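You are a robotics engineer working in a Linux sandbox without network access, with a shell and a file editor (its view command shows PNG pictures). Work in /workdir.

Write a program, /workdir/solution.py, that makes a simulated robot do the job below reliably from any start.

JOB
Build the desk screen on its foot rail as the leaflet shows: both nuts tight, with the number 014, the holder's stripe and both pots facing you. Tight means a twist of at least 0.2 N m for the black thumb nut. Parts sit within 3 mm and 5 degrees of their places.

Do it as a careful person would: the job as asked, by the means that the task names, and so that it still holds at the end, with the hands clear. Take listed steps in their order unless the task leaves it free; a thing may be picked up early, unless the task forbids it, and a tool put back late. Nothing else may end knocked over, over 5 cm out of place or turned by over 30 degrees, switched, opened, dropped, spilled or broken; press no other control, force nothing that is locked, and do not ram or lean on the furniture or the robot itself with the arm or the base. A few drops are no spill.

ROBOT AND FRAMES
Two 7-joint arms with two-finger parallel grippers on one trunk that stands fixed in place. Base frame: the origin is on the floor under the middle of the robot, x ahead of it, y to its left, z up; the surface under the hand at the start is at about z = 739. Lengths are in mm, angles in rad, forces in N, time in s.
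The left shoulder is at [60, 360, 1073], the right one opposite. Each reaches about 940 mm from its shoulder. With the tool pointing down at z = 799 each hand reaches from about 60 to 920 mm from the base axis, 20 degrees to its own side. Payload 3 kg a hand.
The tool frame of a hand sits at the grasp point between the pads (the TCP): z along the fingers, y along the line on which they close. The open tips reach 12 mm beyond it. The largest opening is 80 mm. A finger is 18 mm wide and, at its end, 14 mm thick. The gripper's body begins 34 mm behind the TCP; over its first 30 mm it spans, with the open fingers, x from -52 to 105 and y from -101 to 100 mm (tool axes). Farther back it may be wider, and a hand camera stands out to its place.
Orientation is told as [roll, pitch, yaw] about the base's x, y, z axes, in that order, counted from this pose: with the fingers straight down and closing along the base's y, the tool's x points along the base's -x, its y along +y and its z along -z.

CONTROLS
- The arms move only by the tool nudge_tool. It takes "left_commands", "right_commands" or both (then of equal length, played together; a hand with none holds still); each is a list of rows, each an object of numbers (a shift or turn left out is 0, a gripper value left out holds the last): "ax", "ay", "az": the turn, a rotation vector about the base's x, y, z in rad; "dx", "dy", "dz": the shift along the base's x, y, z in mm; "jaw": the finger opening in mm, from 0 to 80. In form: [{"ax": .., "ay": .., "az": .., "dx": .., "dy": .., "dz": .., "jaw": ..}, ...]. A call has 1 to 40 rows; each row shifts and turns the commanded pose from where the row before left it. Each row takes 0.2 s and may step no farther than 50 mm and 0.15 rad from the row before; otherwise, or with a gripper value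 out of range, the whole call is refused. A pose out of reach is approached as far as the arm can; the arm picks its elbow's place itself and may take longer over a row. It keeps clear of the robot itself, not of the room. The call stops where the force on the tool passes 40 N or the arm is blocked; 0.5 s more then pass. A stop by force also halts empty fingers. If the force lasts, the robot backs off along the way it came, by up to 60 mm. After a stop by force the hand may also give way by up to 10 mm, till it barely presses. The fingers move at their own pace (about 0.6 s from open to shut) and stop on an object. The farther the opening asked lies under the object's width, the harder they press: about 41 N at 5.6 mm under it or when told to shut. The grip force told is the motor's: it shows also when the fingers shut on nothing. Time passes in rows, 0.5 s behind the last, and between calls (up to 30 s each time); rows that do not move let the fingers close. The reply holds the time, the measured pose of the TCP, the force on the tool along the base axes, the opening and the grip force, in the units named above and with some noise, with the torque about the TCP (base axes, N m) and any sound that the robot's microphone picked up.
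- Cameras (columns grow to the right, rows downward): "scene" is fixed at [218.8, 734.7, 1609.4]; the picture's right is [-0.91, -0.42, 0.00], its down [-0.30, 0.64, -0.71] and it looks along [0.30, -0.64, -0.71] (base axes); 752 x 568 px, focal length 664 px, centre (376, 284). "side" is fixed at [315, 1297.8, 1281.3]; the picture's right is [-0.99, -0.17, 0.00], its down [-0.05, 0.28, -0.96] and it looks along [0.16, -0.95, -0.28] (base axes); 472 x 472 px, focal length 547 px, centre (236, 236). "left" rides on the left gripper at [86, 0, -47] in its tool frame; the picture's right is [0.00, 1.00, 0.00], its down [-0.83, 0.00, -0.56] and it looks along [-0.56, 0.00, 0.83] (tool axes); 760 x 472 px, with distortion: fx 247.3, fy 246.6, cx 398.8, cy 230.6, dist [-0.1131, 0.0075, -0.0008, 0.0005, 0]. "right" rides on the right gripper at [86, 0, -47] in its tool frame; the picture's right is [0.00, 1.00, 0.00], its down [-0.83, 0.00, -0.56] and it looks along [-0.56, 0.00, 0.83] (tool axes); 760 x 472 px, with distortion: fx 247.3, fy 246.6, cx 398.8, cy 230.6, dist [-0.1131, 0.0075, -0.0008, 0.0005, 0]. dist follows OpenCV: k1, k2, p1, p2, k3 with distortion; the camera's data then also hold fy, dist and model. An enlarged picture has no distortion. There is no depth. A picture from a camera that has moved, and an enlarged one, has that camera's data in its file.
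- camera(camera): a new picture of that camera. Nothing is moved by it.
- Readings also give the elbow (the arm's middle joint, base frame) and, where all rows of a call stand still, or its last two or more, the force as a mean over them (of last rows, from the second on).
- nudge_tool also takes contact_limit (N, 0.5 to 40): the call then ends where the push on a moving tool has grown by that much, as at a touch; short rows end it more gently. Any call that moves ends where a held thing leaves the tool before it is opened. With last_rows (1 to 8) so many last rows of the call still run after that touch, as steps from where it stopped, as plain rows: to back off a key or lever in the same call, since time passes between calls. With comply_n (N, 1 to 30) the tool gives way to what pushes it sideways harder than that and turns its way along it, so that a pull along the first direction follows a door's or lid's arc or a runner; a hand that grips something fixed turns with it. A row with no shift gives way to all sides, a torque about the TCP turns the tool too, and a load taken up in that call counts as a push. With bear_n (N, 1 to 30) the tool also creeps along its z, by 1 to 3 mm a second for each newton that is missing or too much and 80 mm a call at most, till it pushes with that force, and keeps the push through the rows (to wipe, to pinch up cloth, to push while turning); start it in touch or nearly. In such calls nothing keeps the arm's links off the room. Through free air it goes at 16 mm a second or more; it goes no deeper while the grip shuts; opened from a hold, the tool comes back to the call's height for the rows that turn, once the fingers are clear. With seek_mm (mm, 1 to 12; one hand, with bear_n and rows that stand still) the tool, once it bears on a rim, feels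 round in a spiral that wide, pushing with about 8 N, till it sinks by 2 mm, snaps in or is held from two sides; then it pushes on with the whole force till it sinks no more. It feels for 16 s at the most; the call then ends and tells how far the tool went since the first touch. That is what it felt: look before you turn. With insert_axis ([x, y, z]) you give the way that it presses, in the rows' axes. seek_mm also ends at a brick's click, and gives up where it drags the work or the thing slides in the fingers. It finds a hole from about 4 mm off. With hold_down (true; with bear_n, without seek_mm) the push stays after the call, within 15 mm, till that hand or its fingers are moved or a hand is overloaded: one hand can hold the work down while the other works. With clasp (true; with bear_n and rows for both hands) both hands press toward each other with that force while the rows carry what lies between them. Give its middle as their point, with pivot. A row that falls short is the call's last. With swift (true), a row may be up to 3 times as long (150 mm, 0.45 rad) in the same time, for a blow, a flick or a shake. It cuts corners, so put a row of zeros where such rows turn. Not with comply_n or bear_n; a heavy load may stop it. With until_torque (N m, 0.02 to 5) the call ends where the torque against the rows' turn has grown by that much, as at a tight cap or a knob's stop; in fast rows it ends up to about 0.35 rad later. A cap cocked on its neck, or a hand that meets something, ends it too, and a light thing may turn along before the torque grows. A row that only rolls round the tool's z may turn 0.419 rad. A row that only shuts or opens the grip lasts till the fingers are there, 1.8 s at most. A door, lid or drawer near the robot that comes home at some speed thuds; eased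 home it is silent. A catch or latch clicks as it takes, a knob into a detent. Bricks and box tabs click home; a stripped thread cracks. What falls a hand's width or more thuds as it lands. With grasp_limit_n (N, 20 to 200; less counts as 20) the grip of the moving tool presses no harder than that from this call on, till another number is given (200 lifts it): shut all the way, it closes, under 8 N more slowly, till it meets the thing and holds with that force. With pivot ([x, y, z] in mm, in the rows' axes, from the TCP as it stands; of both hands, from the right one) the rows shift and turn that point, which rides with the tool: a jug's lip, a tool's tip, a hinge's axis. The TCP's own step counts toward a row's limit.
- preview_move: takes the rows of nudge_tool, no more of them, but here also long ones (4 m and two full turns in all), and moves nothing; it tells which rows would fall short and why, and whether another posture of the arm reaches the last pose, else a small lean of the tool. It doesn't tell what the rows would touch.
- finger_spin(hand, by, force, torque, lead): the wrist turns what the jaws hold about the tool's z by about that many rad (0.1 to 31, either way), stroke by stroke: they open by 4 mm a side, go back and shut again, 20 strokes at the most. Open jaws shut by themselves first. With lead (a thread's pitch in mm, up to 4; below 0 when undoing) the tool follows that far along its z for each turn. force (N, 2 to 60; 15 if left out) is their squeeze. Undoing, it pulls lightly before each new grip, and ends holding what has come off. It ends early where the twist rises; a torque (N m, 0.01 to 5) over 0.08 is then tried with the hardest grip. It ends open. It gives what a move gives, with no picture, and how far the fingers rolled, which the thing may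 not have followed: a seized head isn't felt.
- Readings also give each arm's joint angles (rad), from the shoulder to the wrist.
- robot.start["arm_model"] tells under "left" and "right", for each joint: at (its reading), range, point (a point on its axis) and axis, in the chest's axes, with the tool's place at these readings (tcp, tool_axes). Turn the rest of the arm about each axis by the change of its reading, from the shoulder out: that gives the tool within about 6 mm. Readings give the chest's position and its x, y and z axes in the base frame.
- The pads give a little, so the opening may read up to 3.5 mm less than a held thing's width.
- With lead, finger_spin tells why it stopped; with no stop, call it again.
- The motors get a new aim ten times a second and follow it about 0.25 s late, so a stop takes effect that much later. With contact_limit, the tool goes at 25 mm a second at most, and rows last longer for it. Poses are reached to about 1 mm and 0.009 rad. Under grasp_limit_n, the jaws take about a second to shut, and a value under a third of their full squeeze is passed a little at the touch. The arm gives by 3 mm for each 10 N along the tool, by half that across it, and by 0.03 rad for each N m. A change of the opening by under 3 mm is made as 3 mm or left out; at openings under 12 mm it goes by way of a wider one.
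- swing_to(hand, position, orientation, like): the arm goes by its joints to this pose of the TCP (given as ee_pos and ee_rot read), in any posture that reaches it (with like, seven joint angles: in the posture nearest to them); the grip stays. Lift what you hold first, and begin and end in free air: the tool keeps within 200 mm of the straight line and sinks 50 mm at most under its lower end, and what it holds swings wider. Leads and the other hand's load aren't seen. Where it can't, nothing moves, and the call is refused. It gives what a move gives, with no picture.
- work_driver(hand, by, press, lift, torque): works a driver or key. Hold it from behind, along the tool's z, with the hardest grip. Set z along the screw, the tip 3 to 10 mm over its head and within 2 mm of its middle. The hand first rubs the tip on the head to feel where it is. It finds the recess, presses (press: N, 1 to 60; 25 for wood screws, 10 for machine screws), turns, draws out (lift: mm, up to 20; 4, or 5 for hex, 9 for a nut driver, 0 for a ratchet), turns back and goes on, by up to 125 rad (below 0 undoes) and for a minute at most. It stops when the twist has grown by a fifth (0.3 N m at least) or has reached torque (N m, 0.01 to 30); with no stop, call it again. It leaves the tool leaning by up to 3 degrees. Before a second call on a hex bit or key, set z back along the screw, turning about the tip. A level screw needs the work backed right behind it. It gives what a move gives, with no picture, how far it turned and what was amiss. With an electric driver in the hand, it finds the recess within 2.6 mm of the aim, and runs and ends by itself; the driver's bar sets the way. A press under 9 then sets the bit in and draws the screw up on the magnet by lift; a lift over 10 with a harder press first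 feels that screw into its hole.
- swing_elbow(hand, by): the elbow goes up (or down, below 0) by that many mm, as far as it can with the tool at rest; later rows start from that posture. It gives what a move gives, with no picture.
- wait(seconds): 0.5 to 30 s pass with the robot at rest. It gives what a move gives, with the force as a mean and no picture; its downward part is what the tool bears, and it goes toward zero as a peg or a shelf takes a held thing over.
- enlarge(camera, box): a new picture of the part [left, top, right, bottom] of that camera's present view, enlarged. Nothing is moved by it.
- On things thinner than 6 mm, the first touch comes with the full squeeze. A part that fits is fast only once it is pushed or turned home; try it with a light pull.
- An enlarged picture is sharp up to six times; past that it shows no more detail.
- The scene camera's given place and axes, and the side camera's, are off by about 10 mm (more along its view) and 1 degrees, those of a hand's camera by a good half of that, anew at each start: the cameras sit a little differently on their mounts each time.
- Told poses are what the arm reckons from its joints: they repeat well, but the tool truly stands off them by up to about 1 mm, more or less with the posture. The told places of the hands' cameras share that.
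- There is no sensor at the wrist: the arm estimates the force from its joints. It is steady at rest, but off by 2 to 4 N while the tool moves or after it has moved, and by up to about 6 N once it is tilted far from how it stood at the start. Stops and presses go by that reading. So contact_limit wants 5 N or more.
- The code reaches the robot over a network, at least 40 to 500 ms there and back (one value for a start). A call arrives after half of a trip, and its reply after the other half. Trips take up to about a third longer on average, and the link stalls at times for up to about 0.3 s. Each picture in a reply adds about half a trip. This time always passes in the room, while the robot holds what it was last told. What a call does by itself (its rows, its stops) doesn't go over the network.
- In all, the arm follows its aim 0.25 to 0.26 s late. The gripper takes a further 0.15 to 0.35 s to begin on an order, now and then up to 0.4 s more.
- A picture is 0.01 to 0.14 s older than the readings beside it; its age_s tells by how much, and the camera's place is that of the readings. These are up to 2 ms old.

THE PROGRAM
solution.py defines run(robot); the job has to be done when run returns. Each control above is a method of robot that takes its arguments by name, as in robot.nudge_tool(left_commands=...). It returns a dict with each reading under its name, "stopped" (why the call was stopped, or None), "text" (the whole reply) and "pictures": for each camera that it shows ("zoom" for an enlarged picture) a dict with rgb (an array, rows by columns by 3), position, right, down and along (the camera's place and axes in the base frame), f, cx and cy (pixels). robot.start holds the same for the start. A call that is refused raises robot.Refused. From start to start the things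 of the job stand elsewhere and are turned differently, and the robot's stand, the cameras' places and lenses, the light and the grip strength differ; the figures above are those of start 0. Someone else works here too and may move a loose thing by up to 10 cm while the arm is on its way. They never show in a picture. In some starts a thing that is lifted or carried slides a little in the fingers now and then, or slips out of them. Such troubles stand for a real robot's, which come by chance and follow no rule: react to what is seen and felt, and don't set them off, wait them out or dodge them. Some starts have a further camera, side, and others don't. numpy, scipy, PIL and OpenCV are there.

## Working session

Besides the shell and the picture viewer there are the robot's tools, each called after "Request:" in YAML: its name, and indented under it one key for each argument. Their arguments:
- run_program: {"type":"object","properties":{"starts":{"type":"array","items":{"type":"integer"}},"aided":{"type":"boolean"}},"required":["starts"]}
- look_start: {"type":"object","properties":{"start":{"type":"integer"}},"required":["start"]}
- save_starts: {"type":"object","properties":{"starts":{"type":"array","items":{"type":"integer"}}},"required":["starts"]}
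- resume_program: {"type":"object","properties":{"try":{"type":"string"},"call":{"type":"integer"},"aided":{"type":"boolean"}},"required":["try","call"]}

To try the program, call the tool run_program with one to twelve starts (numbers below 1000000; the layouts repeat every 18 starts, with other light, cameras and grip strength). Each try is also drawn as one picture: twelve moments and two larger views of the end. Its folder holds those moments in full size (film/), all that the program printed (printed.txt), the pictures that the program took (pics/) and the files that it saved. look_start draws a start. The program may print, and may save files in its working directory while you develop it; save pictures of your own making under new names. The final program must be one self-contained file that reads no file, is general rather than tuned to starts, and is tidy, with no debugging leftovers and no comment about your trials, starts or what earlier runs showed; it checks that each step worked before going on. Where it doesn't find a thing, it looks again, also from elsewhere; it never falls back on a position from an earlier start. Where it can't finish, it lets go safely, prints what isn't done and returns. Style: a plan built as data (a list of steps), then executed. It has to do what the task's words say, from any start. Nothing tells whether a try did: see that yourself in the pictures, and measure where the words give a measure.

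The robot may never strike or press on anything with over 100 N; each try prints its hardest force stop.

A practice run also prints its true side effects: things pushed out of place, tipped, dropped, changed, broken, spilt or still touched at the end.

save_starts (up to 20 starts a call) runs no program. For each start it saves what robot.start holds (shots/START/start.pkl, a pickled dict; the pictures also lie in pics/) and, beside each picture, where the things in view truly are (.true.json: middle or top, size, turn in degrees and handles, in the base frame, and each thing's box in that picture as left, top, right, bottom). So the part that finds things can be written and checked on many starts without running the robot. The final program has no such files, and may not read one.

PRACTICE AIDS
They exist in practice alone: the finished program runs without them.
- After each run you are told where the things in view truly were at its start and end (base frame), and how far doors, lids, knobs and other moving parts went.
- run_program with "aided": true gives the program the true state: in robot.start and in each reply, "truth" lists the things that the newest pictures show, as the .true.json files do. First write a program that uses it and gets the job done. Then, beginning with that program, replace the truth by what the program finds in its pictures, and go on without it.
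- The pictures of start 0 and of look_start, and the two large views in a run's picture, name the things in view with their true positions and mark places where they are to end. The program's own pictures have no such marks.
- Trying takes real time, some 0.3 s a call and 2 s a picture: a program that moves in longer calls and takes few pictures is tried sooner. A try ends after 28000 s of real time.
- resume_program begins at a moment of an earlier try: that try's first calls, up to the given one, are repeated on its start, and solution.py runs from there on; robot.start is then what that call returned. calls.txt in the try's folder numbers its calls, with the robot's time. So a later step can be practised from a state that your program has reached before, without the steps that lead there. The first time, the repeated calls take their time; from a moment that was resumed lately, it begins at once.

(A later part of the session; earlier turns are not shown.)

```bash
cd /workdir/dev; cat src/70_skills* src/80_run*
```

```text
# ---------------------------------------------------------------- looking, carrying and fitting

SURVEY_HEIGHT = 1160.0
STATIONS = [((480, 60, 0), (480, -480, 0)), ((480, 270, 0), (480, -270, 0)), ((480, 480, 0), (480, -60, 0)),
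            ((640, 500, -90), (620, -30, 90)), ((750, 330, -90), (750, -330, 90)), ((660, 260, -90), (660, -260, 90)),
            ((620, 30, -90), (640, -500, 90))]  # x, y and yaw of the left and the right hand
PECKS = [0.7 * k ** 0.5 * turn(2.4 * k * Z) @ X for k in range(14)]  # where a part is tried, round where its seat is seen
NUT_PITCH, NUT_TORQUE = 1.0, 0.3


class Trouble(Exception):
    """A move or a check has failed."""


class Builder:
    def __init__(self, robot):
        self.robot, self.hands = robot, [Hand(robot, name) for name in ("left", "right")]
        self.world, self.surveys = World(), 0
        self.planner = Planner(self.world, self.hands)
        self.pecks = {step: itertools.cycle(PECKS) for step in PLAN}

    def other(self, hand):
        return self.hands[hand is self.hands[0]]

    # ---- moving

    @staticmethod
    def check_hold(hand):
        part = hand.load
        if part and hand.width < 1.5:
            hand.load = part.pose = None
            raise Trouble(f"the {part.kind} has slipped out of the fingers")

    def check_move(self, hand):
        self.check_hold(hand)
        if hand.stopped:
            raise Trouble(f"the {hand.name} arm stopped: {hand.stopped}")

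    def go(self, hand, *path, **options):
        """A move that should meet nothing."""
        hand.move(*path, **options)
        self.check_move(hand)

    def travel(self, hand, goal, jaw=None):
        """Goes to the goal round all that is known. False if there is no way."""
        jaw = None if hand.load else jaw or OPEN
        way = self.planner.way(hand, goal, jaw)
        if way is None:
            return False
        stages, postures = way
        with self.planner.attempt(hand, goal):
            if apart(hand.aim, stages[0])[0] > 1:
                self.go(hand, stages[0], stride=35)
            if jaw and abs(jaw - hand.jaw) > 1:
                hand.set_jaw(jaw)
            for stage, joints in zip(stages[1:], postures[1:]):
                hand.swing(stage, joints)
                self.check_move(hand)
            self.go(hand, goal, goal, stride=35)
        return True

    def reach(self, hand, goal, jaw=None):
        self.park(self.other(hand))
        if not self.travel(hand, goal, jaw):
            raise Trouble(f"the {hand.name} hand finds no free way")

    def park(self, hand):
        if apart(hand.aim, hand.parking)[0] > 10 and not self.travel(hand, hand.parking):
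            raise Trouble(f"the {hand.name} hand finds no way to stand clear")

    def bring(self, hand, goal, **options):
        """Moves what the hand holds straight to the goal. False if it was stopped."""
        arrived = hand.move(goal @ inverse(hand.load.pose) @ hand.aim, **{"swing": 0.05, **options})
        self.check_hold(hand)
        return arrived

    # ---- looking

    def survey(self):
        """Looks the table over with both hands' cameras, each time from other places."""
        if self.world.foot:
            for hand in self.hands:
                self.park(hand)
        elif not self.surveys:
            move_together({hand: pose((*hand.pose[:2, 3], SURVEY_HEIGHT), DOWN) for hand in self.hands})
        views, shift = [], self.planner.random.uniform((-60, -50, -20), (20, 50, 20)) * (self.surveys > 0)
        for station in STATIONS:
            move_together({hand: pose(shift + (x, y, SURVEY_HEIGHT), pointing(np.radians(yaw)))
                           for hand, (x, y, yaw) in zip(self.hands, station)})
            for hand in self.hands:
                hand.calibrate()
                views.append(hand.snap([185, 35, 615, 302]))
        move_together({hand: hand.parking for hand in self.hands})
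        self.surveys += 1
        self.world.take_stock(views)
        for hand, view in zip(self.hands, views[-2:]):
            hand.mount = inverse(view.tool) @ view.camera

    def search(self):
        """Surveys the table till all parts are found, three times at the most."""
        for _ in range(3):
            self.survey()
            if sum(part.kind in KIT for part in self.world.known) == len(KIT):
                break

    def watch(self, hand, subject, count=2):
        """Close views of the subject from different sides."""
        views = []
        for _ in range(count):
            if any(self.travel(hand, tool) for tool in self.planner.viewpoints(hand, subject, views)[:3]):
                views.append(hand.look(subject.points))
                views[-1].screens = Boxes.join([views[-1].screens, self.other(hand).gripper])
        return views

    def align(self, views, seat, joint):
        """Shifts the views so that they show the seat where that is known to be."""
        leeway = (1.5, 1.5, 1.2, 0.003, 0.003, 0.7 / seat.shape.hull.half[0, 0])
        for view in views:
            fit = fit_pose(seat.shape, seat.pose, [view], 3.5, leeway, self.world.screens(seat))
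            view.shift((joint - apply(fit.pose @ inverse(seat.pose), joint)) * (fit.merit > 0.3))

    def meetings(self, part, step):
        """The points where the part meets its seats, each with that seat."""
        seats = [other for other in self.world.known if other.fixed and other.kind == step.seat]
        return [(min(seats, key=lambda seat: np.linalg.norm(seat.middle - joint)), joint)
                for joint in apply(part.pose, self.world.size * np.array(step.joints))]

    def inspect(self, part, step=None):
        """Makes sure from near by where and how a part lies; with a step, how it sits on that step's seat."""
        world = self.world
        kin = [other for other in world.parts if other is part or {part.kind, other.kind} <= set(TILES) and not other.fixed]
        for _ in kin:
            hand = min(self.hands, key=lambda hand: np.linalg.norm(hand.chain.shoulder - part.middle)
                       + 0.3 * np.linalg.norm(hand.pose[:3, 3] - part.middle))
            self.park(self.other(hand))
            screens = world.screens(part)
            views = self.watch(hand, Subject([part], part.middle, np.inf, screens))
            if not views:
                return
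            if step:
                self.align(views, *self.meetings(part, step)[0])
            finder = Finder(Survey(views, world.table, world.greys))
            fit, seen = max(((finder.study(other, part.pose, screens), other) for other in kin), key=lambda item: item[0].evidence)
            if fit.merit > 0.25:
                part.pose, seen.pose = seen.pose, fit.pose
            if fit.merit <= 0.25 or part.pose is None:
                break
            if seen is part:
                return
        part.pose = None
        raise Trouble(f"the {part.kind} isn't where it was")

    def glance(self, hand):
        """A view of the held part by that hand's own camera."""
        edges = hand.load.shape.edges[:, :3]
        return hand.look(apply(hand.load.pose, edges[np.linalg.norm(apply(inverse(hand.grasp), edges)[:, :2], axis=1) < 70]), 15)

    def find_held(self, hand, views, expected):
        """Fits the held part, which can only have slid or turned between the pads."""
        part = hand.load
        for slide, swing in ((4, 0.05), (15, 0.2), (50, 0.4)):
            leeway = leeway_about(expected, hand.pose[:3, 1], slide, 2.4, swing, 0.006)
            fit = search_pose(part.shape, expected, views, leeway, self.world.screens(part), hand.grasp[:3, 3])
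            if fit.merit > 0.55:
                break
        return fit

    def sight(self, hand, step=None):
        """Finds with both hands' cameras how the held part stands to its seat. Gives how far off it was."""
        part, helper, views = hand.load, self.other(hand), []
        meetings = sorted(self.meetings(part, step), key=lambda item: hand.side * item[1][1]) if step else [(part, part.middle)]
        for count, (seat, joint) in zip((2, 1), meetings):
            screens = Boxes.join([hand.boxes] + [other.opaque for other in self.world.known if other not in (part, seat)])
            new = self.watch(helper, Subject([part, seat], joint, 85, screens), count)
            new += [self.glance(hand)] if len(meetings) == 1 else []
            if step:
                self.align(new, seat, joint)
            views += new
        fit = self.find_held(hand, views, part.pose)
        if fit.merit < 0.25:
            raise Trouble(f"the held {part.kind} can't be made out")
        corners = part.shape.hull.corners()[0]
        off = np.linalg.norm(apply(fit.pose, corners) - apply(part.pose, corners), axis=1).max()
        part.pose, hand.grasp = fit.pose, inverse(fit.pose) @ hand.pose
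        return off

    def hangs_back(self, hand, step, before):
        """How far the held part's joints have been pushed up in the fingers since the glance before."""
        joints, heights = self.world.size * np.array(step.joints), []
        for view in (before, self.glance(hand)):
            fit = self.find_held(hand, [view], view.tool @ inverse(hand.grasp))
            heights.append(apply(fit.pose, joints)[:, 2] - apply(view.tool @ inverse(hand.grasp), joints)[:, 2])
        return (heights[1] - heights[0]).max()

    # ---- taking and leaving

    def opening(self, part, tool, width):
        """The widest opening up to 12 mm a side that keeps the fingers off the other things."""
        openings = np.minimum(width + np.array([24, 18, 13, 8]), OPEN)
        boxes = hands_at(np.array([tool] * len(openings)), openings, BACK)
        gaps = boxes.gaps(self.world.obstacles([part])[1:], 4.0).reshape(len(openings), -1).min(1)
        return openings[np.argmax(gaps > gaps.max() - 0.5)]

    def pick(self, carry):
        hand, part, grips = carry.hand, carry.part, self.planner.grips(carry.part)
        grip, width = grips.tools[carry.grip], grips.widths[carry.grip]
        self.reach(hand, part.pose @ grip @ pose(-BACK * Z), self.opening(part, part.pose @ grip, width))
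        edges = part.shape.edges[:, :3]
        view = hand.look(apply(part.pose, edges[np.linalg.norm(edges - grip[:3, 3], axis=1) < 60]))
        fit = search_pose(part.shape, part.pose, [view], leeway_about(part.pose, Z, 3, 0.5, 0.02, 0.003), self.world.screens(part))
        if fit.support < 0.35:
            part.pose = None
            raise Trouble(f"the {part.kind} isn't under the hand")
        part.pose = fit.pose
        self.go(hand, part.pose @ grip @ pose(-(BACK - 8) * Z))
        self.go(hand, part.pose @ grip, stride=5, contact_limit=10)
        hand.set_jaw(0, grasp_limit_n=30 if part.kind in POTS else 200)
        if not -3.8 < hand.width - width < 2.5:
            raise Trouble(f"the fingers have missed the {part.kind}")
        miss = inverse(part.pose @ grip) @ hand.pose
        hand.load, hand.grip = part, carry.grip
        hand.grasp = grip @ pose(miss[:3, 3] * (1, 0, 1), turn(rotvec(miss[:3, :3]) * Y))
        self.go(hand, *[shifted(hand.aim, rise * Z) for rise in (2, 5, 9, 14, 20, 30, BACK)])

    def release(self, hand):
        """Opens the fingers and draws them back."""
        part, hand.load = hand.load, None
        hand.set_jaw(self.opening(part, hand.pose, hand.width))
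        self.go(hand, hand.aim @ pose(-BACK * Z), stride=12)

    def set_down(self, carry):
        hand, part = carry.hand, carry.part
        self.reach(hand, shifted(carry.goal, BACK * Z) @ hand.grasp)
        if tippy(part.shape, carry.goal):
            self.sight(hand)
        if self.bring(hand, shifted(carry.goal, 8 * Z), stride=5, contact_limit=8):
            self.bring(hand, shifted(carry.goal, -4 * Z), stride=1.5, contact_limit=6)
        self.release(hand)
        part.pose = carry.goal

    def slide_in(self, hand, step, goal):
        """Lowers the held part into its seat by feel. False if it is held up."""
        part, depth = hand.load, step.depth * self.world.size

        def height():
            return part.pose[2, 3] - goal[2, 3]
        before = self.glance(hand)
        for ahead, up, stride in ((step.ahead, 8, 5), (0, 5, 3), (0, -7, 2)):
            if not self.bring(hand, goal @ pose((0, -ahead, depth + up)), stride=stride, contact_limit=7):
                break
        if height() > depth - 2.5 or part.kind != "nut" and self.hangs_back(hand, step, before) > 3.5:
            return False
        if part.kind == "nut":
            return True
        if height() < 9 or self.bring(hand, shifted(goal, 6 * Z), stride=5, contact_limit=12):
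            self.bring(hand, shifted(goal, -3 * Z), stride=2, contact_limit=10)
        return height() < 3

    def seat(self, carry, step):
        hand, part = carry.hand, carry.part
        over = carry.goal @ pose((0, -step.ahead, step.depth * self.world.size + HOVER))
        self.reach(hand, over @ hand.grasp)
        for peck in itertools.islice(self.pecks[step], 7):
            for _ in range(3):
                off = self.sight(hand, step)
                self.bring(hand, over, stride=8)
                if off < 6:
                    break
            self.park(self.other(hand))
            if self.slide_in(hand, step, carry.goal @ pose(peck)):
                break
            self.go(hand, shifted(hand.aim, (over[2, 3] - part.pose[2, 3]) * Z), stride=8)
            self.bring(hand, over, stride=8)
        else:
            raise Trouble(f"the {part.kind} doesn't go in")
        self.pecks[step] = itertools.cycle(PECKS)
        if part.kind == "nut":
            self.screw(hand, step, carry.goal)
        self.release(hand)
        part.pose, part.fixed = carry.goal, True
        if part.kind in MARKED or part.kind in POTS:
            self.confirm(part, step)

    def confirm(self, part, step):
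        """Looks whether a part that merely rests in its seat is there, the right way round. If not, it counts as loose."""
        part.fixed = False
        self.inspect(part, step)
        if self.planner.in_place(part, step):
            part.pose, part.fixed = self.planner.place_of(step), True

    # ---- the nuts

    def nut_height(self, hand, nut, step, goal):
        """How far over its place the hand's camera sees the nut on its stud."""
        nut.pose = shifted(goal, 3 * Z)
        view = hand.look(apply(nut.pose, nut.shape.edges[:, :3]))
        self.align([view], *self.meetings(nut, step)[0])
        fit = search_pose(nut.shape, nut.pose, [view], np.array([0.7, 0.7, 4, 0.01, 0.01, 0.01]), self.world.screens(nut))
        nut.pose = fit.pose if fit.support > 0.3 else None
        if nut.pose is None:
            raise Trouble("the nut has come off its stud")
        return fit.pose[2, 3] - goal[2, 3]

    def twist(self, hand):
        """Turns what is between the fingers on with the hardest grip, till they slide round it."""
        self.go(hand, hand.aim @ pose(R=turn(-0.7 * Z)))
        hand.set_jaw(0, grasp_limit_n=200)
        hand.move(hand.aim @ pose(R=turn(0.7 * Z)), swing=0.04)

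    def screw(self, hand, step, goal):
        """Runs the held nut down its stud, tightens it and makes sure that it withstands the torque."""
        nut, hand.load = hand.load, None
        home = np.r_[hand.pose[:2, 3], (goal @ self.planner.grips(nut).tools[hand.grip])[2, 3] + 1]
        hand.use("finger_spin", by=2.5, lead=NUT_PITCH, force=35)
        snug = False
        for _ in range(9):
            height = self.nut_height(hand, nut, step, goal)
            self.go(hand, pose(home + max(height, 0 if snug else 3.5) * Z, hand.aim[:3, :3]), stride=3)
            seated = snug and height < 3
            if seated:
                self.twist(hand)
            hand.use("finger_spin", by=31, lead=NUT_PITCH, torque=NUT_TORQUE, force=35)
            snug = bool(hand.stopped)
            if seated and snug:
                break
        else:
            print(f"The {step.name} may not be tight.")
        hand.load = nut

    # ---- the steps

    def carry_out(self, carry, step):
        tool = self.planner.grips(carry.part).tools[carry.grip]
        if not carry.hand.load:
            with self.planner.attempt(carry.hand, carry.part.pose @ tool):
                self.pick(carry)
        with self.planner.attempt(carry.hand, carry.goal @ tool):
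            if carry.seats:
                self.seat(carry, step)
            else:
                self.set_down(carry)

    def advance(self, part, step, aside=False, depth=0):
        """Takes the part one carry further, or else clears away what keeps it from that."""
        if not any(hand.load for hand in self.hands):
            if self.planner.in_place(part, step, 2.0) and not aside:
                self.confirm(part, step)
            else:
                self.inspect(part)
        if part.fixed:
            return
        carry = self.planner.route(part, step, aside)
        if carry:
            return self.carry_out(carry, step)
        blocker = self.planner.blocker(part, step) if depth < 3 and not any(hand.load for hand in self.hands) else None
        if blocker is None:
            raise Trouble(f"there is no way to move the {part.kind}")
        self.advance(blocker, LAST_STEP[blocker.kind], True, depth + 1)

    def next_move(self, step, tidy):
        """One move toward the end of the step. With tidy, it first moves away what the step would shut in."""
        world, planner = self.world, self.planner
        for hand in self.hands:
            if hand.load:
                own = hand.load.kind == step.kind
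                return self.advance(hand.load, step if own else LAST_STEP[hand.load.kind], not own)
        if not any(part.kind == step.kind for part in world.loose):
            raise Trouble(f"no {step.kind} is in sight")
        part = min((part for part in world.loose if part.kind == step.kind),
                   key=lambda part: min(50, (planner.rate_pick(part) + planner.rate_seat(part, step)).min())
                   + min(50, planner.rate_pick(part).min()))
        for other in world.loose:
            if tidy and other is not part and planner.shut_in(other, step):
                return self.advance(other, LAST_STEP[other.kind], True)
        self.advance(part, step)

    def part_of(self, step):
        """The part that the step has built in, if it is done."""
        return next((part for part in self.world.known if part.fixed and self.planner.in_place(part, step)), None)

    def recover(self):
        """Frees the empty hands, and looks the table over if both are empty."""
        for hand in self.hands:
            if not hand.load and hand.jaw == 0:
                self.release(hand)
        if not any(hand.load for hand in self.hands):
            self.search()

    def perform(self, step):
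        """Works at the step till it is done. False if it gives up."""
        troubles, upset = 0, False
        for _ in range(30):
            if self.part_of(step) or troubles > 8:
                break
            try:
                if upset:
                    self.recover()
                upset = False
                self.next_move(step, tidy=troubles < 4)
            except (Trouble, self.robot.Refused) as trouble:
                print(f"{step.name}: {trouble}")
                troubles, upset = troubles + 1, True
        return self.part_of(step) is not None

    def review(self):
        """Looks the finished screen over for parts that later moves have knocked off. True if all is in place."""
        for step in PLAN:
            if step.kind in MARKED or step.kind in POTS:
                with suppress(Trouble):
                    self.confirm(self.part_of(step), step)
                if not self.part_of(step):
                    return False
        return True

    def stand_clear(self):
        """Sets down what the hands still hold and takes them out of the way."""
        for hand in sorted(self.hands, key=lambda hand: hand.load is None):
            with suppress(Trouble, self.robot.Refused):
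                if hand.load:
                    self.advance(hand.load, LAST_STEP[hand.load.kind], True)
            with suppress(Trouble, self.robot.Refused):
                if hand.load:
                    drop = lowest(hand.load.shape, hand.load.pose) - self.world.table + 3
                    hand.move(shifted(hand.aim, -drop * Z), stride=4, contact_limit=6)
                if hand.jaw == 0:
                    self.release(hand)
                self.park(hand)
def run(robot):
    builder = Builder(robot)
    builder.search()
    for _ in range(3):
        if not all(builder.perform(step) for step in PLAN) or builder.review():
            break
    builder.stand_clear()
    undone = [step.name for step in PLAN if not builder.part_of(step)]
    print("Not done: " + ", ".join(undone) if undone else "The desk screen is built.")
```

```bash
cd /workdir/dev; cat src/35_survey* src/37_find*
```

```text
# ---------------------------------------------------------------- finding things on the table

AREA = np.array([(200.0, -720.0), (1060.0, 720.0)])  # the corners of what the hands can reach
CELL = 3.0
CELLS = ((AREA[1] - AREA[0]) / CELL).astype(int)


def thinned(rows, most):
    return rows[np.linspace(0, len(rows) - 1, min(most, len(rows))).astype(int)]


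def cells_of(points):
    """The numbers of the table's cells under the points, as a pair of index arrays."""
    return tuple(np.moveaxis(np.clip((points[..., :2] - AREA[0]) / CELL, 0, CELLS - 1).round().astype(np.int32), -1, 0))


def footprint(boxes):
    """Which cells lie under the boxes."""
    under = np.zeros(CELLS, np.uint8)
    for corners in boxes.corners():
        cv2.fillConvexPoly(under, cv2.convexHull(np.column_stack(cells_of(corners)[::-1])), 1)
    return under > 0


class Survey:
    """Views of the table from many places, with the colour and the edges that each shows."""

    BINS = 8

    def __init__(self, views, table, greys=None):
        """greys: the table top's log colour for each hand's camera, where the views show too little of it."""
        self.views, self.table = views, table
        own = [self._grey(view) if greys is None else greys[view.hand] for view in views]
        self.greys = greys or [np.median([grey for grey, view in zip(own, views) if view.hand == k], 0) for k in (0, 1)]
        self.tones = [np.log(view.smooth + 4) - grey for view, grey in zip(views, own)]
        self.labels = [self._labels(tones, round(55 * view.f / (view.eye[2] - table))) for view, tones in zip(views, self.tones)]
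        self.open = [np.ones(labels.shape, bool) for labels in self.labels]
        self.clouds = {}

    def cover(self, boxes, colours=COLOURS):
        """Takes the pixels that show a known thing of those colours out of further searches."""
        for view, labels, still_open in zip(self.views, self.labels, self.open):
            shade = np.zeros(labels.shape, np.uint8)
            for pixels in view.project(boxes.grown(2).corners())[0]:
                cv2.fillConvexPoly(shade, cv2.convexHull(np.clip(pixels, -5000, 5000).round().astype(np.int32)), 1)
            still_open &= (shade == 0) | ((labels > WOOD) & ~np.isin(labels, colours))
        self.clouds = {}
        vars(self).pop("lines", None)

    def _grey(self, view):
        grid = np.mgrid[450:800:10, -500:400:10, self.table:self.table + 1].reshape(3, -1).T
        pixels, depth = view.project(grid)
        u, v = pixels[view.shows(pixels, depth)].astype(int).T
        return np.log(np.median(view.smooth[v, u] if len(u) > 50 else view.smooth.reshape(-1, 3), axis=0) + 4)

    @staticmethod
    def _labels(tones, span):
        red, green, blue = np.moveaxis(tones, -1, 0)
        light = tones.max(-1)
        around = cv2.morphologyEx(np.minimum(light, 0.3), cv2.MORPH_CLOSE, np.ones((span, span), np.uint8))
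        tests = [(red - green < -0.33) & (blue < green), red - green > 0.42, (blue - green > 0.25) & (blue - red > 0.3),
                 (light - around < -0.55) & (light < -0.55) & (blue - red > -0.3), blue - red < -0.2]
        return np.select(tests, [GREEN, ORANGE, BLUE, BLACK, WOOD], GREY).astype(np.uint8)

    @staticmethod
    def _segments(view):
        grey = np.clip(70 * np.log(view.smooth[..., 2] + 12) - 150, 0, 255).astype(np.uint8)
        found = cv2.createLineSegmentDetector(quant=0.6).detect(grey)[0]
        return np.reshape([] if found is None else found, (-1, 2, 2))

    @cached_property
    def segments(self):
        return [self._segments(view) for view in self.views]

    @cached_property
    def ridges(self):
        return [self._ridges(view) for view in self.views]

    def _ridges(self, view):
        """For each of some directions, a blurred map of the edges that run that way."""
        du, dv = (cv2.Sobel(view.smooth, -1, *order, scale=0.175) for order in ((1, 0), (0, 1)))
        double = (dv * dv - du * du).sum(-1) - 2j * (du * dv).sum(-1)
        step = np.sqrt(np.abs(double)) / (view.smooth.mean(-1) + 25)
        strength = np.clip((step - cv2.blur(step, (7, 7)) * 0.8) / 0.05, 0, 1)
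        angle = np.angle(double)
        maps = [strength * (np.cos(angle - 2 * np.pi * k / self.BINS) > 0.82) for k in range(self.BINS)]
        maps = [cv2.dilate((255 * m).astype(np.uint8), np.ones((3, 3), np.uint8)) for m in maps]
        return np.array([cv2.GaussianBlur(m, (0, 0), 1.1) for m in maps])

    def _locate(self, k, points):
        """The points' pixel numbers in view k, which of them are open to its sight, and their rays' slopes."""
        view = self.views[k]
        R, (width, height) = view.camera[:3, :3].T, view.size
        x, y, z = (R @ points.reshape(-1, 3).T - (R @ view.eye)[:, None]).astype(np.float32).reshape(3, *points.shape[:-1])
        x, y = x / np.maximum(z, 1), y / np.maximum(z, 1)
        u, v = ((float(view.f) * slope + float(centre + 0.5)).astype(np.int32) for slope, centre in zip((x, y), view.centre))
        inside = (z > 20) & (u > 2) & (u < width - 2) & (v > 2) & (v < height - 2)
        index = (v * width + u) * inside
        return index, inside & self.open[k].take(index), x, y

    def _label_at(self, k, points):
        index, inside, _, _ = self._locate(k, points)
        return self.labels[k].take(index), inside

    def _ridge_at(self, k, points, along):
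        """How plainly view k shows edges at the points that run that way, and which points it takes in."""
        index, inside, x, y = self._locate(k, points)
        a, b, c = (self.views[k].camera[:3, :3].T @ along.reshape(-1, 3).T).astype(np.float32).reshape(3, *along.shape[:-1])
        way = np.rint(np.arctan2(b - c * y, a - c * x) * (self.BINS / np.pi)).astype(np.int32) % self.BINS
        return self.ridges[k].take(way * self.labels[k].size + index) * inside / np.float32(255), inside

    @cached_property
    def lines(self):
        """The upright, the level and the sloping edges in space (n, 2 ends, 3) that several views bear out."""
        ends = []
        for view, found, still_open in zip(self.views, self.segments, self.open):
            u, v = np.clip(found.mean(1), 0, view.size - 1).astype(int).T
            length = np.linalg.norm(found[:, 0] - found[:, 1], axis=1) * still_open[v, u]
            ends.append(view.rays(found[np.argsort(-length)[:min(160, (length > 30).sum())]]))
        lines, sources = [], []
        for (m, a, rays), (n, b, other) in itertools.combinations(zip(itertools.count(0, 160), self.views, ends), 2):
            planes = unit(np.cross(other[:, 0], other[:, 1]))
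            depth = planes @ (b.eye - a.eye) / (rays @ planes.T + 1e-9)
            points = a.eye + depth.transpose(0, 2, 1)[..., None] * rays[:, None]
            good = ((points > (*AREA[0], self.table - 15)) & (points < (*AREA[1], self.table + 300))).all((2, 3))
            i, j = np.nonzero(good & (np.abs(unit(np.cross(rays[:, 0], rays[:, 1])) @ planes.T) < 0.985))
            span = other[j, 1] - other[j, 0]
            share = ((unit(points[i, j] - b.eye) - other[j, :1]) * span[:, None]).sum(-1) / (span ** 2).sum(1)[:, None]
            overlap = np.ptp(np.clip(share, 0, 1), axis=1) > 0.4 * np.maximum(1, np.ptp(share, axis=1))
            lines.append(points[i, j][overlap])
            sources.append(np.c_[m + i, n + j][overlap])
        lines, sources = np.concatenate(lines), np.concatenate(sources)
        steep = np.abs(unit(lines[:, 1] - lines[:, 0])[:, 2])
        upright, level = steep > 0.99, (steep < 0.25) & (lines[..., 2].max(1) < self.table + 125)
        level &= np.linalg.norm(lines[:, 1] - lines[:, 0], axis=1) > 65
        lines[upright] = lines[upright].mean(1, keepdims=True) * (1, 1, 0) + np.outer((0, POST_TOP), Z) + self.table * Z
        return [self._borne_out(lines[which], sources[which], most)
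                for which, most in ((upright, 40), (level, 300), (abs(steep - 0.85) < 0.1, 80))]

    def _borne_out(self, lines, sources, most):
        """The best of the lines, no two alike and only a few from each segment in a picture."""
        span = lines[:, 1:] - lines[:, :1]
        points = lines[:, :1] + np.linspace(0.06, 0.94, 10)[:, None] * span
        shown, inside = np.mean([self._ridge_at(k, points, unit(span)) for k in range(len(self.views))], -1).transpose(1, 0, 2)
        order = np.argsort(-(shown ** 2).sum(0) / (inside.sum(0) + 2) * np.linalg.norm(span[:, 0], axis=1) ** 0.3)
        lines, sources, kept, uses = lines[order], sources[order], [], np.zeros(160 * len(self.views))
        while len(lines) and len(kept) < most:
            kept.append(lines[0])
            length, way = np.linalg.norm(lines[0, 1] - lines[0, 0]), unit(lines[0, 1] - lines[0, 0])
            offset = lines - lines[0].mean(0)
            alike = (np.linalg.norm(np.cross(offset, way), axis=-1) < 6).all(1) & (np.abs(offset.mean(1) @ way) < length / 2)
            uses[sources[alike]] += 1
            rest = ~alike & (uses[sources] < 3).all(1)
            lines, sources = lines[rest], sources[rest]
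        return np.reshape(kept, (-1, 2, 3))

    def plan(self, images, height):
        """Each view's image as it falls on the level plane at that height over the table, in cells."""
        flat = []
        for view, image in zip(self.views, images):
            lens = np.array([(view.f, 0, view.centre[0]), (0, view.f, view.centre[1]), (0, 0, 1)])
            cells = np.column_stack([CELL * Y, CELL * X, (*AREA[0], self.table + height) - view.eye])
            flat.append(cv2.warpPerspective(image, lens @ view.camera[:3, :3].T @ cells, CELLS[::-1],
                                            flags=cv2.INTER_NEAREST | cv2.WARP_INVERSE_MAP))
        return np.array(flat)

    def bare_table(self, movable):
        """Which cells show the bare table top, or lie under the movable boxes."""
        marks = [(((np.ptp(tones, axis=-1) < 0.17) & (tones.mean(-1) > -0.4)).astype(np.uint8) + 1) * shown
                 for tones, shown in zip(self.tones, self.open)]
        flat = self.plan(marks, 0)
        return ndimage.binary_closing(((flat == 2).sum(0) > (flat == 1).sum(0)) | footprint(movable.grown(8)))

    def cloud(self, colour):
        """The points over the table that have that colour in most views, and the number of each one's clump."""
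        if colour not in self.clouds:
            marks = [((labels == colour).astype(np.uint8) + 1) * shown for labels, shown in zip(self.labels, self.open)]
            heights, layers = np.arange(4, 80, CELL), []
            for height in heights:
                flat = self.plan(marks, height)
                layers.append((flat == 2).sum(0) >= 0.55 * (flat > 0).sum(0) + 0.8)
            clumps = ndimage.label(np.stack(layers, -1), np.ones((3, 3, 3)))[0]
            index = np.argwhere(clumps)
            self.clouds[colour] = index * CELL + (*AREA[0], self.table + heights[0]), clumps[tuple(index.T)]
        return self.clouds[colour]

    def clumps(self, colour):
        points, numbers = self.cloud(colour)
        return [points[numbers == k] for k in np.nonzero(np.bincount(numbers) > 8)[0]]

    def likeness(self, shape, poses):
        """A quick score of many poses of a shape, by the edges and the colours that face the cameras."""
        edges, faces = shape.edges[shape.edges[:, 12] >= 0], thinned(shape.faces, 40)
        lengthwise = np.abs(edges[:, 3 + shape.boxes.half[0].argmax()]) > 0.9
        edges = np.concatenate([thinned(edges[lengthwise], 36), thinned(edges[~lengthwise], 30)])
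        points, along = transformed(poses, edges[:, :3]), transformed(poses, edges[:, 3:6], False)
        spots, sums = transformed(poses, faces[:, :3]), np.zeros((4, len(poses)))
        for k, view in enumerate(self.views):
            eye = np.einsum("hi,hij->hj", view.eye - poses[:, :3, 3], poses[:, :3, :3])

            def facing(rows, first):
                return eye @ rows[:, first:first + 3].T > (rows[:, :3] * rows[:, first:first + 3]).sum(1)
            ridge, inside = self._ridge_at(k, points, along)
            inside &= facing(edges, 6) | facing(edges, 9)
            label, shown = self._label_at(k, spots)
            weight = (shown & facing(faces, 3)) * faces[:, 7]
            sums += (ridge * inside).sum(1), inside.sum(1), ((label == faces[:, 6]) * weight).sum(1), weight.sum(1)
        return sums[0] / (sums[1] + 60) * sums[2] / (sums[3] + 10) * np.where(poses[:, 2, 2] > 0.8, 1, 0.88)

    def colour_match(self, shape, T, others):
        """The share of the shape's faces in sight that have their colour, as a mean over its colours."""
        points, normals = apply(T, shape.faces[:, :3]), shape.faces[:, 3:6] @ T[:3, :3].T
        colours, sums = shape.faces[:, 6].astype(int), np.zeros((2, len(COLOURS)))
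        for k, view in enumerate(self.views):
            label, seen = self._label_at(k, points)
            slant = (unit(view.eye - points) * normals).sum(1)
            seen &= slant > 0.15
            seen[seen] = ~(shape.hides(apply(inverse(T), view.eye), shape.faces[seen, :3]) | others.hide(view.eye, points[seen]))
            np.add.at(sums.T, colours, np.c_[label == colours, np.ones(len(label))] * (seen * slant)[:, None])
        weight = sums[1] / (sums[1] + 2)
        return (sums[0] / (sums[1] + 1e-6)) @ weight / (weight.sum() + 1e-6)
class Finder:
    """Searches a survey for the poses of known shapes."""

    def __init__(self, survey):
        self.survey, self.random = survey, np.random.default_rng(0)

    def _seeds_by_colour(self, kind, shape):
        seeds, rests = [], RESTS.get(kind, FACES)
        turns = np.array([resting(shape, up, yaw, (0, 0), self.survey.table)
                          for up in (Z, Z, *rests) for yaw in np.arange(0, 2 * np.pi, 0.13)])
        for points in self.survey.clumps(int(shape.faces[0, 6])):
            count = int(min(len(points), 1500) ** 0.5 * (4 if kind == "nut" else 15 if kind in STANDS else 40))
            poses = turns[self.random.integers(len(turns), size=count)]
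            places = self.random.choice(points, count)
            places[:count // 3] += 0.8 * (points.mean(0) - places[:count // 3])
            poses[:, :2, 3] += places[:, :2]
            poses[::3, 2, 3] += self.random.uniform(0, 0 if kind in STANDS else 10, len(poses[::3]))
            poses[1::3, 2, 3] += shape.levels[-1] * (poses[1::3, 2, 2] > 0.8)
            seeds += list(poses)
        return seeds

    def _seeds_by_lines(self, kind, shape):
        seeds, half = [], shape.boxes.half[0]
        axes = np.roll(np.eye(3), -half.argmax() - 1, 0)
        for ends in np.concatenate(self.survey.lines[kind != "post":2]):
            way = unit(ends[1] - ends[0])
            upright = abs(way[2]) > 0.99
            ways = [Z] if upright else [k * unit(way * (1, 1, abs(way[2]) > 0.04)) for k in SIDES]
            for way, roll in itertools.product(ways, np.arange(4) * np.pi / 2 if not upright else np.arange(0, np.pi, 0.26)):
                R = frame(way, X if upright else Z) @ turn(roll * Z) @ axes
                if (RESTS[kind] @ R[2]).max() > 0.95:
                    seeds += [pose(ends[np.argmax(signs[2] * ends @ way)] - R @ (shape.middle + signs @ axes * half), R)
                              for signs in itertools.product(SIDES, repeat=3)]
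        seeds = np.reshape(seeds, (-1, 4, 4))
        height = transformed(seeds, shape.boxes[:1].corners()[0])[..., 2].min(1) - self.survey.table
        lowered = seeds.copy()
        lowered[:, 2, 3] -= height
        return [*lowered[np.abs(height) < 8], *seeds[(height > 4) & (height < 40)]]

    def _seeds_near(self, shape, T):
        """Poses that share some edges with the given one: slid along or across it, or turned on the spot."""
        half = shape.boxes.half[0]
        slides = [share * min(2 * half[k], 70) * T[:3, k] for k in range(3) if abs(T[2, k]) < 0.5
                  for share in np.linspace(-1, 1, 41)]
        spun = [twisted(T, apply(T, shape.middle), yaw * Z) for yaw in np.arange(4) * np.pi / 2]
        spun += [on_table(shape, S, self.survey.table, 40) for S in spun]
        return [shifted(S, slide) for S in spun if S is not None for slide in slides]

    def _climb(self, shape, seeds, keep=6, stretch=0.0):
        """The likeliest few poses, each at the top of its own rise in likeness."""
        poses = np.reshape(seeds, (-1, 4, 4))
        if not len(poses):
            return []
        scores = np.concatenate([self.survey.likeness(shape, some) for some in np.array_split(poses, len(poses) // 500 + 1)])
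        reach = np.linalg.norm(shape.boxes.half[0])
        for count, step in ((48, 5.0), (24, 3.5), (16, 2.5), (10, 1.5), (keep, 1.0)):
            parents = []
            for T in poses[np.argsort(-scores)[:12 * count]]:
                if len(parents) < count and all(np.abs(T - other)[:3, :3].max() > 0.4 or
                                                np.abs(T - other)[:3, 3].max() > 1.5 * step for other in parents):
                    parents.append(T)
            poses = np.repeat(parents, 24, 0)
            noise = self.random.normal(size=(len(poses), 7)) * step * (self.random.random((len(poses), 7)) < 0.6)
            noise[::24] = 0
            noise[np.repeat([abs(lowest(shape, T) - self.survey.table) < 0.01 and not stretch for T in parents], 24), 2:5] = 0
            middles = transformed(poses, shape.middle[None])[:, 0] + noise[:, :3] * (1, 1, 0.3)
            radius = np.linalg.norm(poses[:, :2, :3] * shape.boxes.half[0], axis=(1, 2))
            turns = Rotation.from_rotvec(np.c_[noise[:, 3:5] * 0.15 / reach, noise[:, 5] / radius]).as_matrix()
            poses[:, :3, :3] = turns @ poses[:, :3, :3] * (1 + stretch * noise[:, 6] / reach)[:, None, None]
            poses[:, :3, 3] = middles - poses[:, :3, :3] @ shape.middle
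            scores = self.survey.likeness(shape, poses).reshape(-1, 24)
            poses, scores = poses[24 * np.arange(len(scores)) + scores.argmax(1)], scores.max(1)
        return poses[scores >= 0.8 * scores.max()]

    def judge(self, shape, T, others, reach=4.0):
        """The pose fitted to the survey. Its support also counts the colours and how usual it is to lie like that."""
        views, table, fits = self.survey.views, self.survey.table, []
        if all(on_table(shape, T, table + level, 0.1) is None for level in shape.levels):
            fits.append(fit_pose(shape, T, views, reach, leeway_about(T, Z, 6, 2, 0.2, 0.03), others))
            T = fits[0].pose
            fits[0].support *= 0.88
        T = levelled(shape, T, 7 if shape.boxes.half.max() > 80 else 3.2)
        for level in [] if T is None else shape.levels[:1 + (T[2, 2] > 0.8)]:
            S = on_table(shape, T, table + level, 5 + shape.levels[-1])
            if S is not None:
                fits.append(fit_pose(shape, S, views, reach, leeway_about(S, Z, 6, 0.001, 0.2, 1e-6), others))
        for fit in fits:
            fit.support *= self.survey.colour_match(shape, fit.pose, others) * (1 if fit.pose[2, 2] > 0.8 else 0.8)
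            fit.support *= lowest(shape, fit.pose) > table - 4
        return max(fits, key=lambda fit: fit.merit)

    def find(self, part, known, earlier):
        """The best fit for the part beside the known ones. The earlier poses are tried too."""
        kind, shape = part.kind, part.shape
        taken = Boxes.join(part.opaque for part in known if part.kind not in STANDS or kind in STANDS)
        seeds = self._seeds_by_lines(kind, shape) if kind in LONG else self._seeds_by_colour(kind, shape)
        seeds += [shifted(twin.pose, k * gap * twin.pose[:3, 1]) for twin in known if twin.kind == kind == "panel"
                  for gap in range(30, 100, 3) for k in SIDES]
        best, tried = Fit(None), []
        for _ in range(2):
            for T in [*earlier, *self._climb(shape, seeds)]:
                if all(max(np.array(apart(T, other)) / (2.5, 0.08)) > 1 for other in tried):
                    tried.append(T)
                    fit = self.judge(shape, T, taken)
                    if fit.merit > best.merit and (kind in STANDS or shape.opaque[:1].at(fit.pose).gaps(taken).min() > -4):
                        best = fit
            seeds = self._seeds_near(shape, best.pose) if best.merit else []
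        return best

    def study(self, part, first, others):
        """The best fit among the poses of the part that could have been mistaken for the first."""
        shape, seeds = part.shape, []
        half, rests = shape.boxes.half[0], np.array(RESTS.get(part.kind, FACES))
        for R in sorted(Rotation.create_group("O").as_matrix(), key=lambda R: -np.trace(R)):
            T = first @ pose(shape.middle, R) @ pose(-shape.middle)
            usual = np.abs(np.abs(R) @ half - half).max() < 7 and (rests @ T[2, :3]).max() > 0.7
            if not seeds or usual and all(apart(like, seed)[1] > 0.1 for like in like_poses(part.kind, T) for seed in seeds):
                seeds.append(T)
        best = max((self.judge(shape, T, others, 5.0) for T in seeds), key=lambda fit: fit.evidence)
        for axis, most in enumerate(np.minimum(half / 4 + 8, 50)):
            slides = [k * length for length in np.arange(7, most, 7) for k in SIDES]
            rivals = [self.judge(shape, shifted(best.pose, slide * best.pose[:3, axis]), others) for slide in slides]
            best = max(best, *rivals, key=lambda fit: fit.merit)
        return best

    def find_foot_rail(self):
        """The foot rail's pose, the kit's size and the merit, from the pairs of black clumps that could be its spigots."""
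        tops = [points[points[:, 2] > points[:, 2].max() - 20].mean(0) for points in self.survey.clumps(BLACK)
                if len(points) < 4000]
        seeds = []
        for a, b in itertools.permutations(tops, 2):
            size = np.linalg.norm((b - a)[:2]) / (2 * SPIGOT_X)
            if 0.86 < size < 1.14 and b[1] < a[1]:
                R = size * frame(Z, np.cross(Z, b - a))
                seeds += [pose((*(a + b)[:2] / 2, self.survey.table + rise), R) for rise in range(-18, 19, 3)]
        best = None, 1.0, 0.0
        for T in self._climb(shape_of("foot rail", 1.0), seeds, keep=3, stretch=1.0):
            size = np.linalg.norm(T[:3, 0])
            shape, T = shape_of("foot rail", size), pose(T[:3, 3], frame(Z, T[:3, 1]))
            fit = fit_pose(shape, T, self.survey.views, 4.0, (6, 6, 6, 1e-4, 1e-4, 0.1))
            best = max(best, (fit.pose, size, fit.support * self.survey.colour_match(shape, fit.pose, Boxes())),
                       key=lambda item: item[2])
        return best

    def find_leaflets(self):
        """Boxes round the sloping boards that many lines lie in."""
        lines, boards = self.survey.lines[2], []
        for _ in range(2):
            best = np.zeros(len(lines), bool), None
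            for a, b in lines:
                slope = unit(b - a) * np.sign(b[2] - a[2])
                if slope[0] > 0.25:
                    board = pose(a - slope * (a[2] - self.survey.table) / slope[2], frame(slope, -Z))
                    local = apply(inverse(board), lines)
                    square = np.abs(unit(local[:, 1] - local[:, 0]))[:, 2] > 0.998
                    inside = (np.abs(local[..., 1]) < 5).all(1) & (np.abs(local[..., 0]) < 460).all(1) & square
                    best = max(best, (inside, board), key=lambda item: item[0].sum())
            inside, board = best
            if inside.sum() >= 5 and np.ptp(lines[inside] @ board[:3, 0]) > 150:
                across = apply(inverse(board), lines[inside])[..., 0]
                spare = max(0, 450 - np.ptp(across)) * np.array([board[1, 3] > 0, board[1, 3] <= 0]) + 10
                boards.append(Boxes.spanning([(across.min() - spare[0], -2, 0), (across.max() + spare[1], 30, 335)]).at(board))
                lines = lines[~boards[-1].grown(60).contain(lines.mean(1))[:, 0]]
        return Boxes.join(boards)
```

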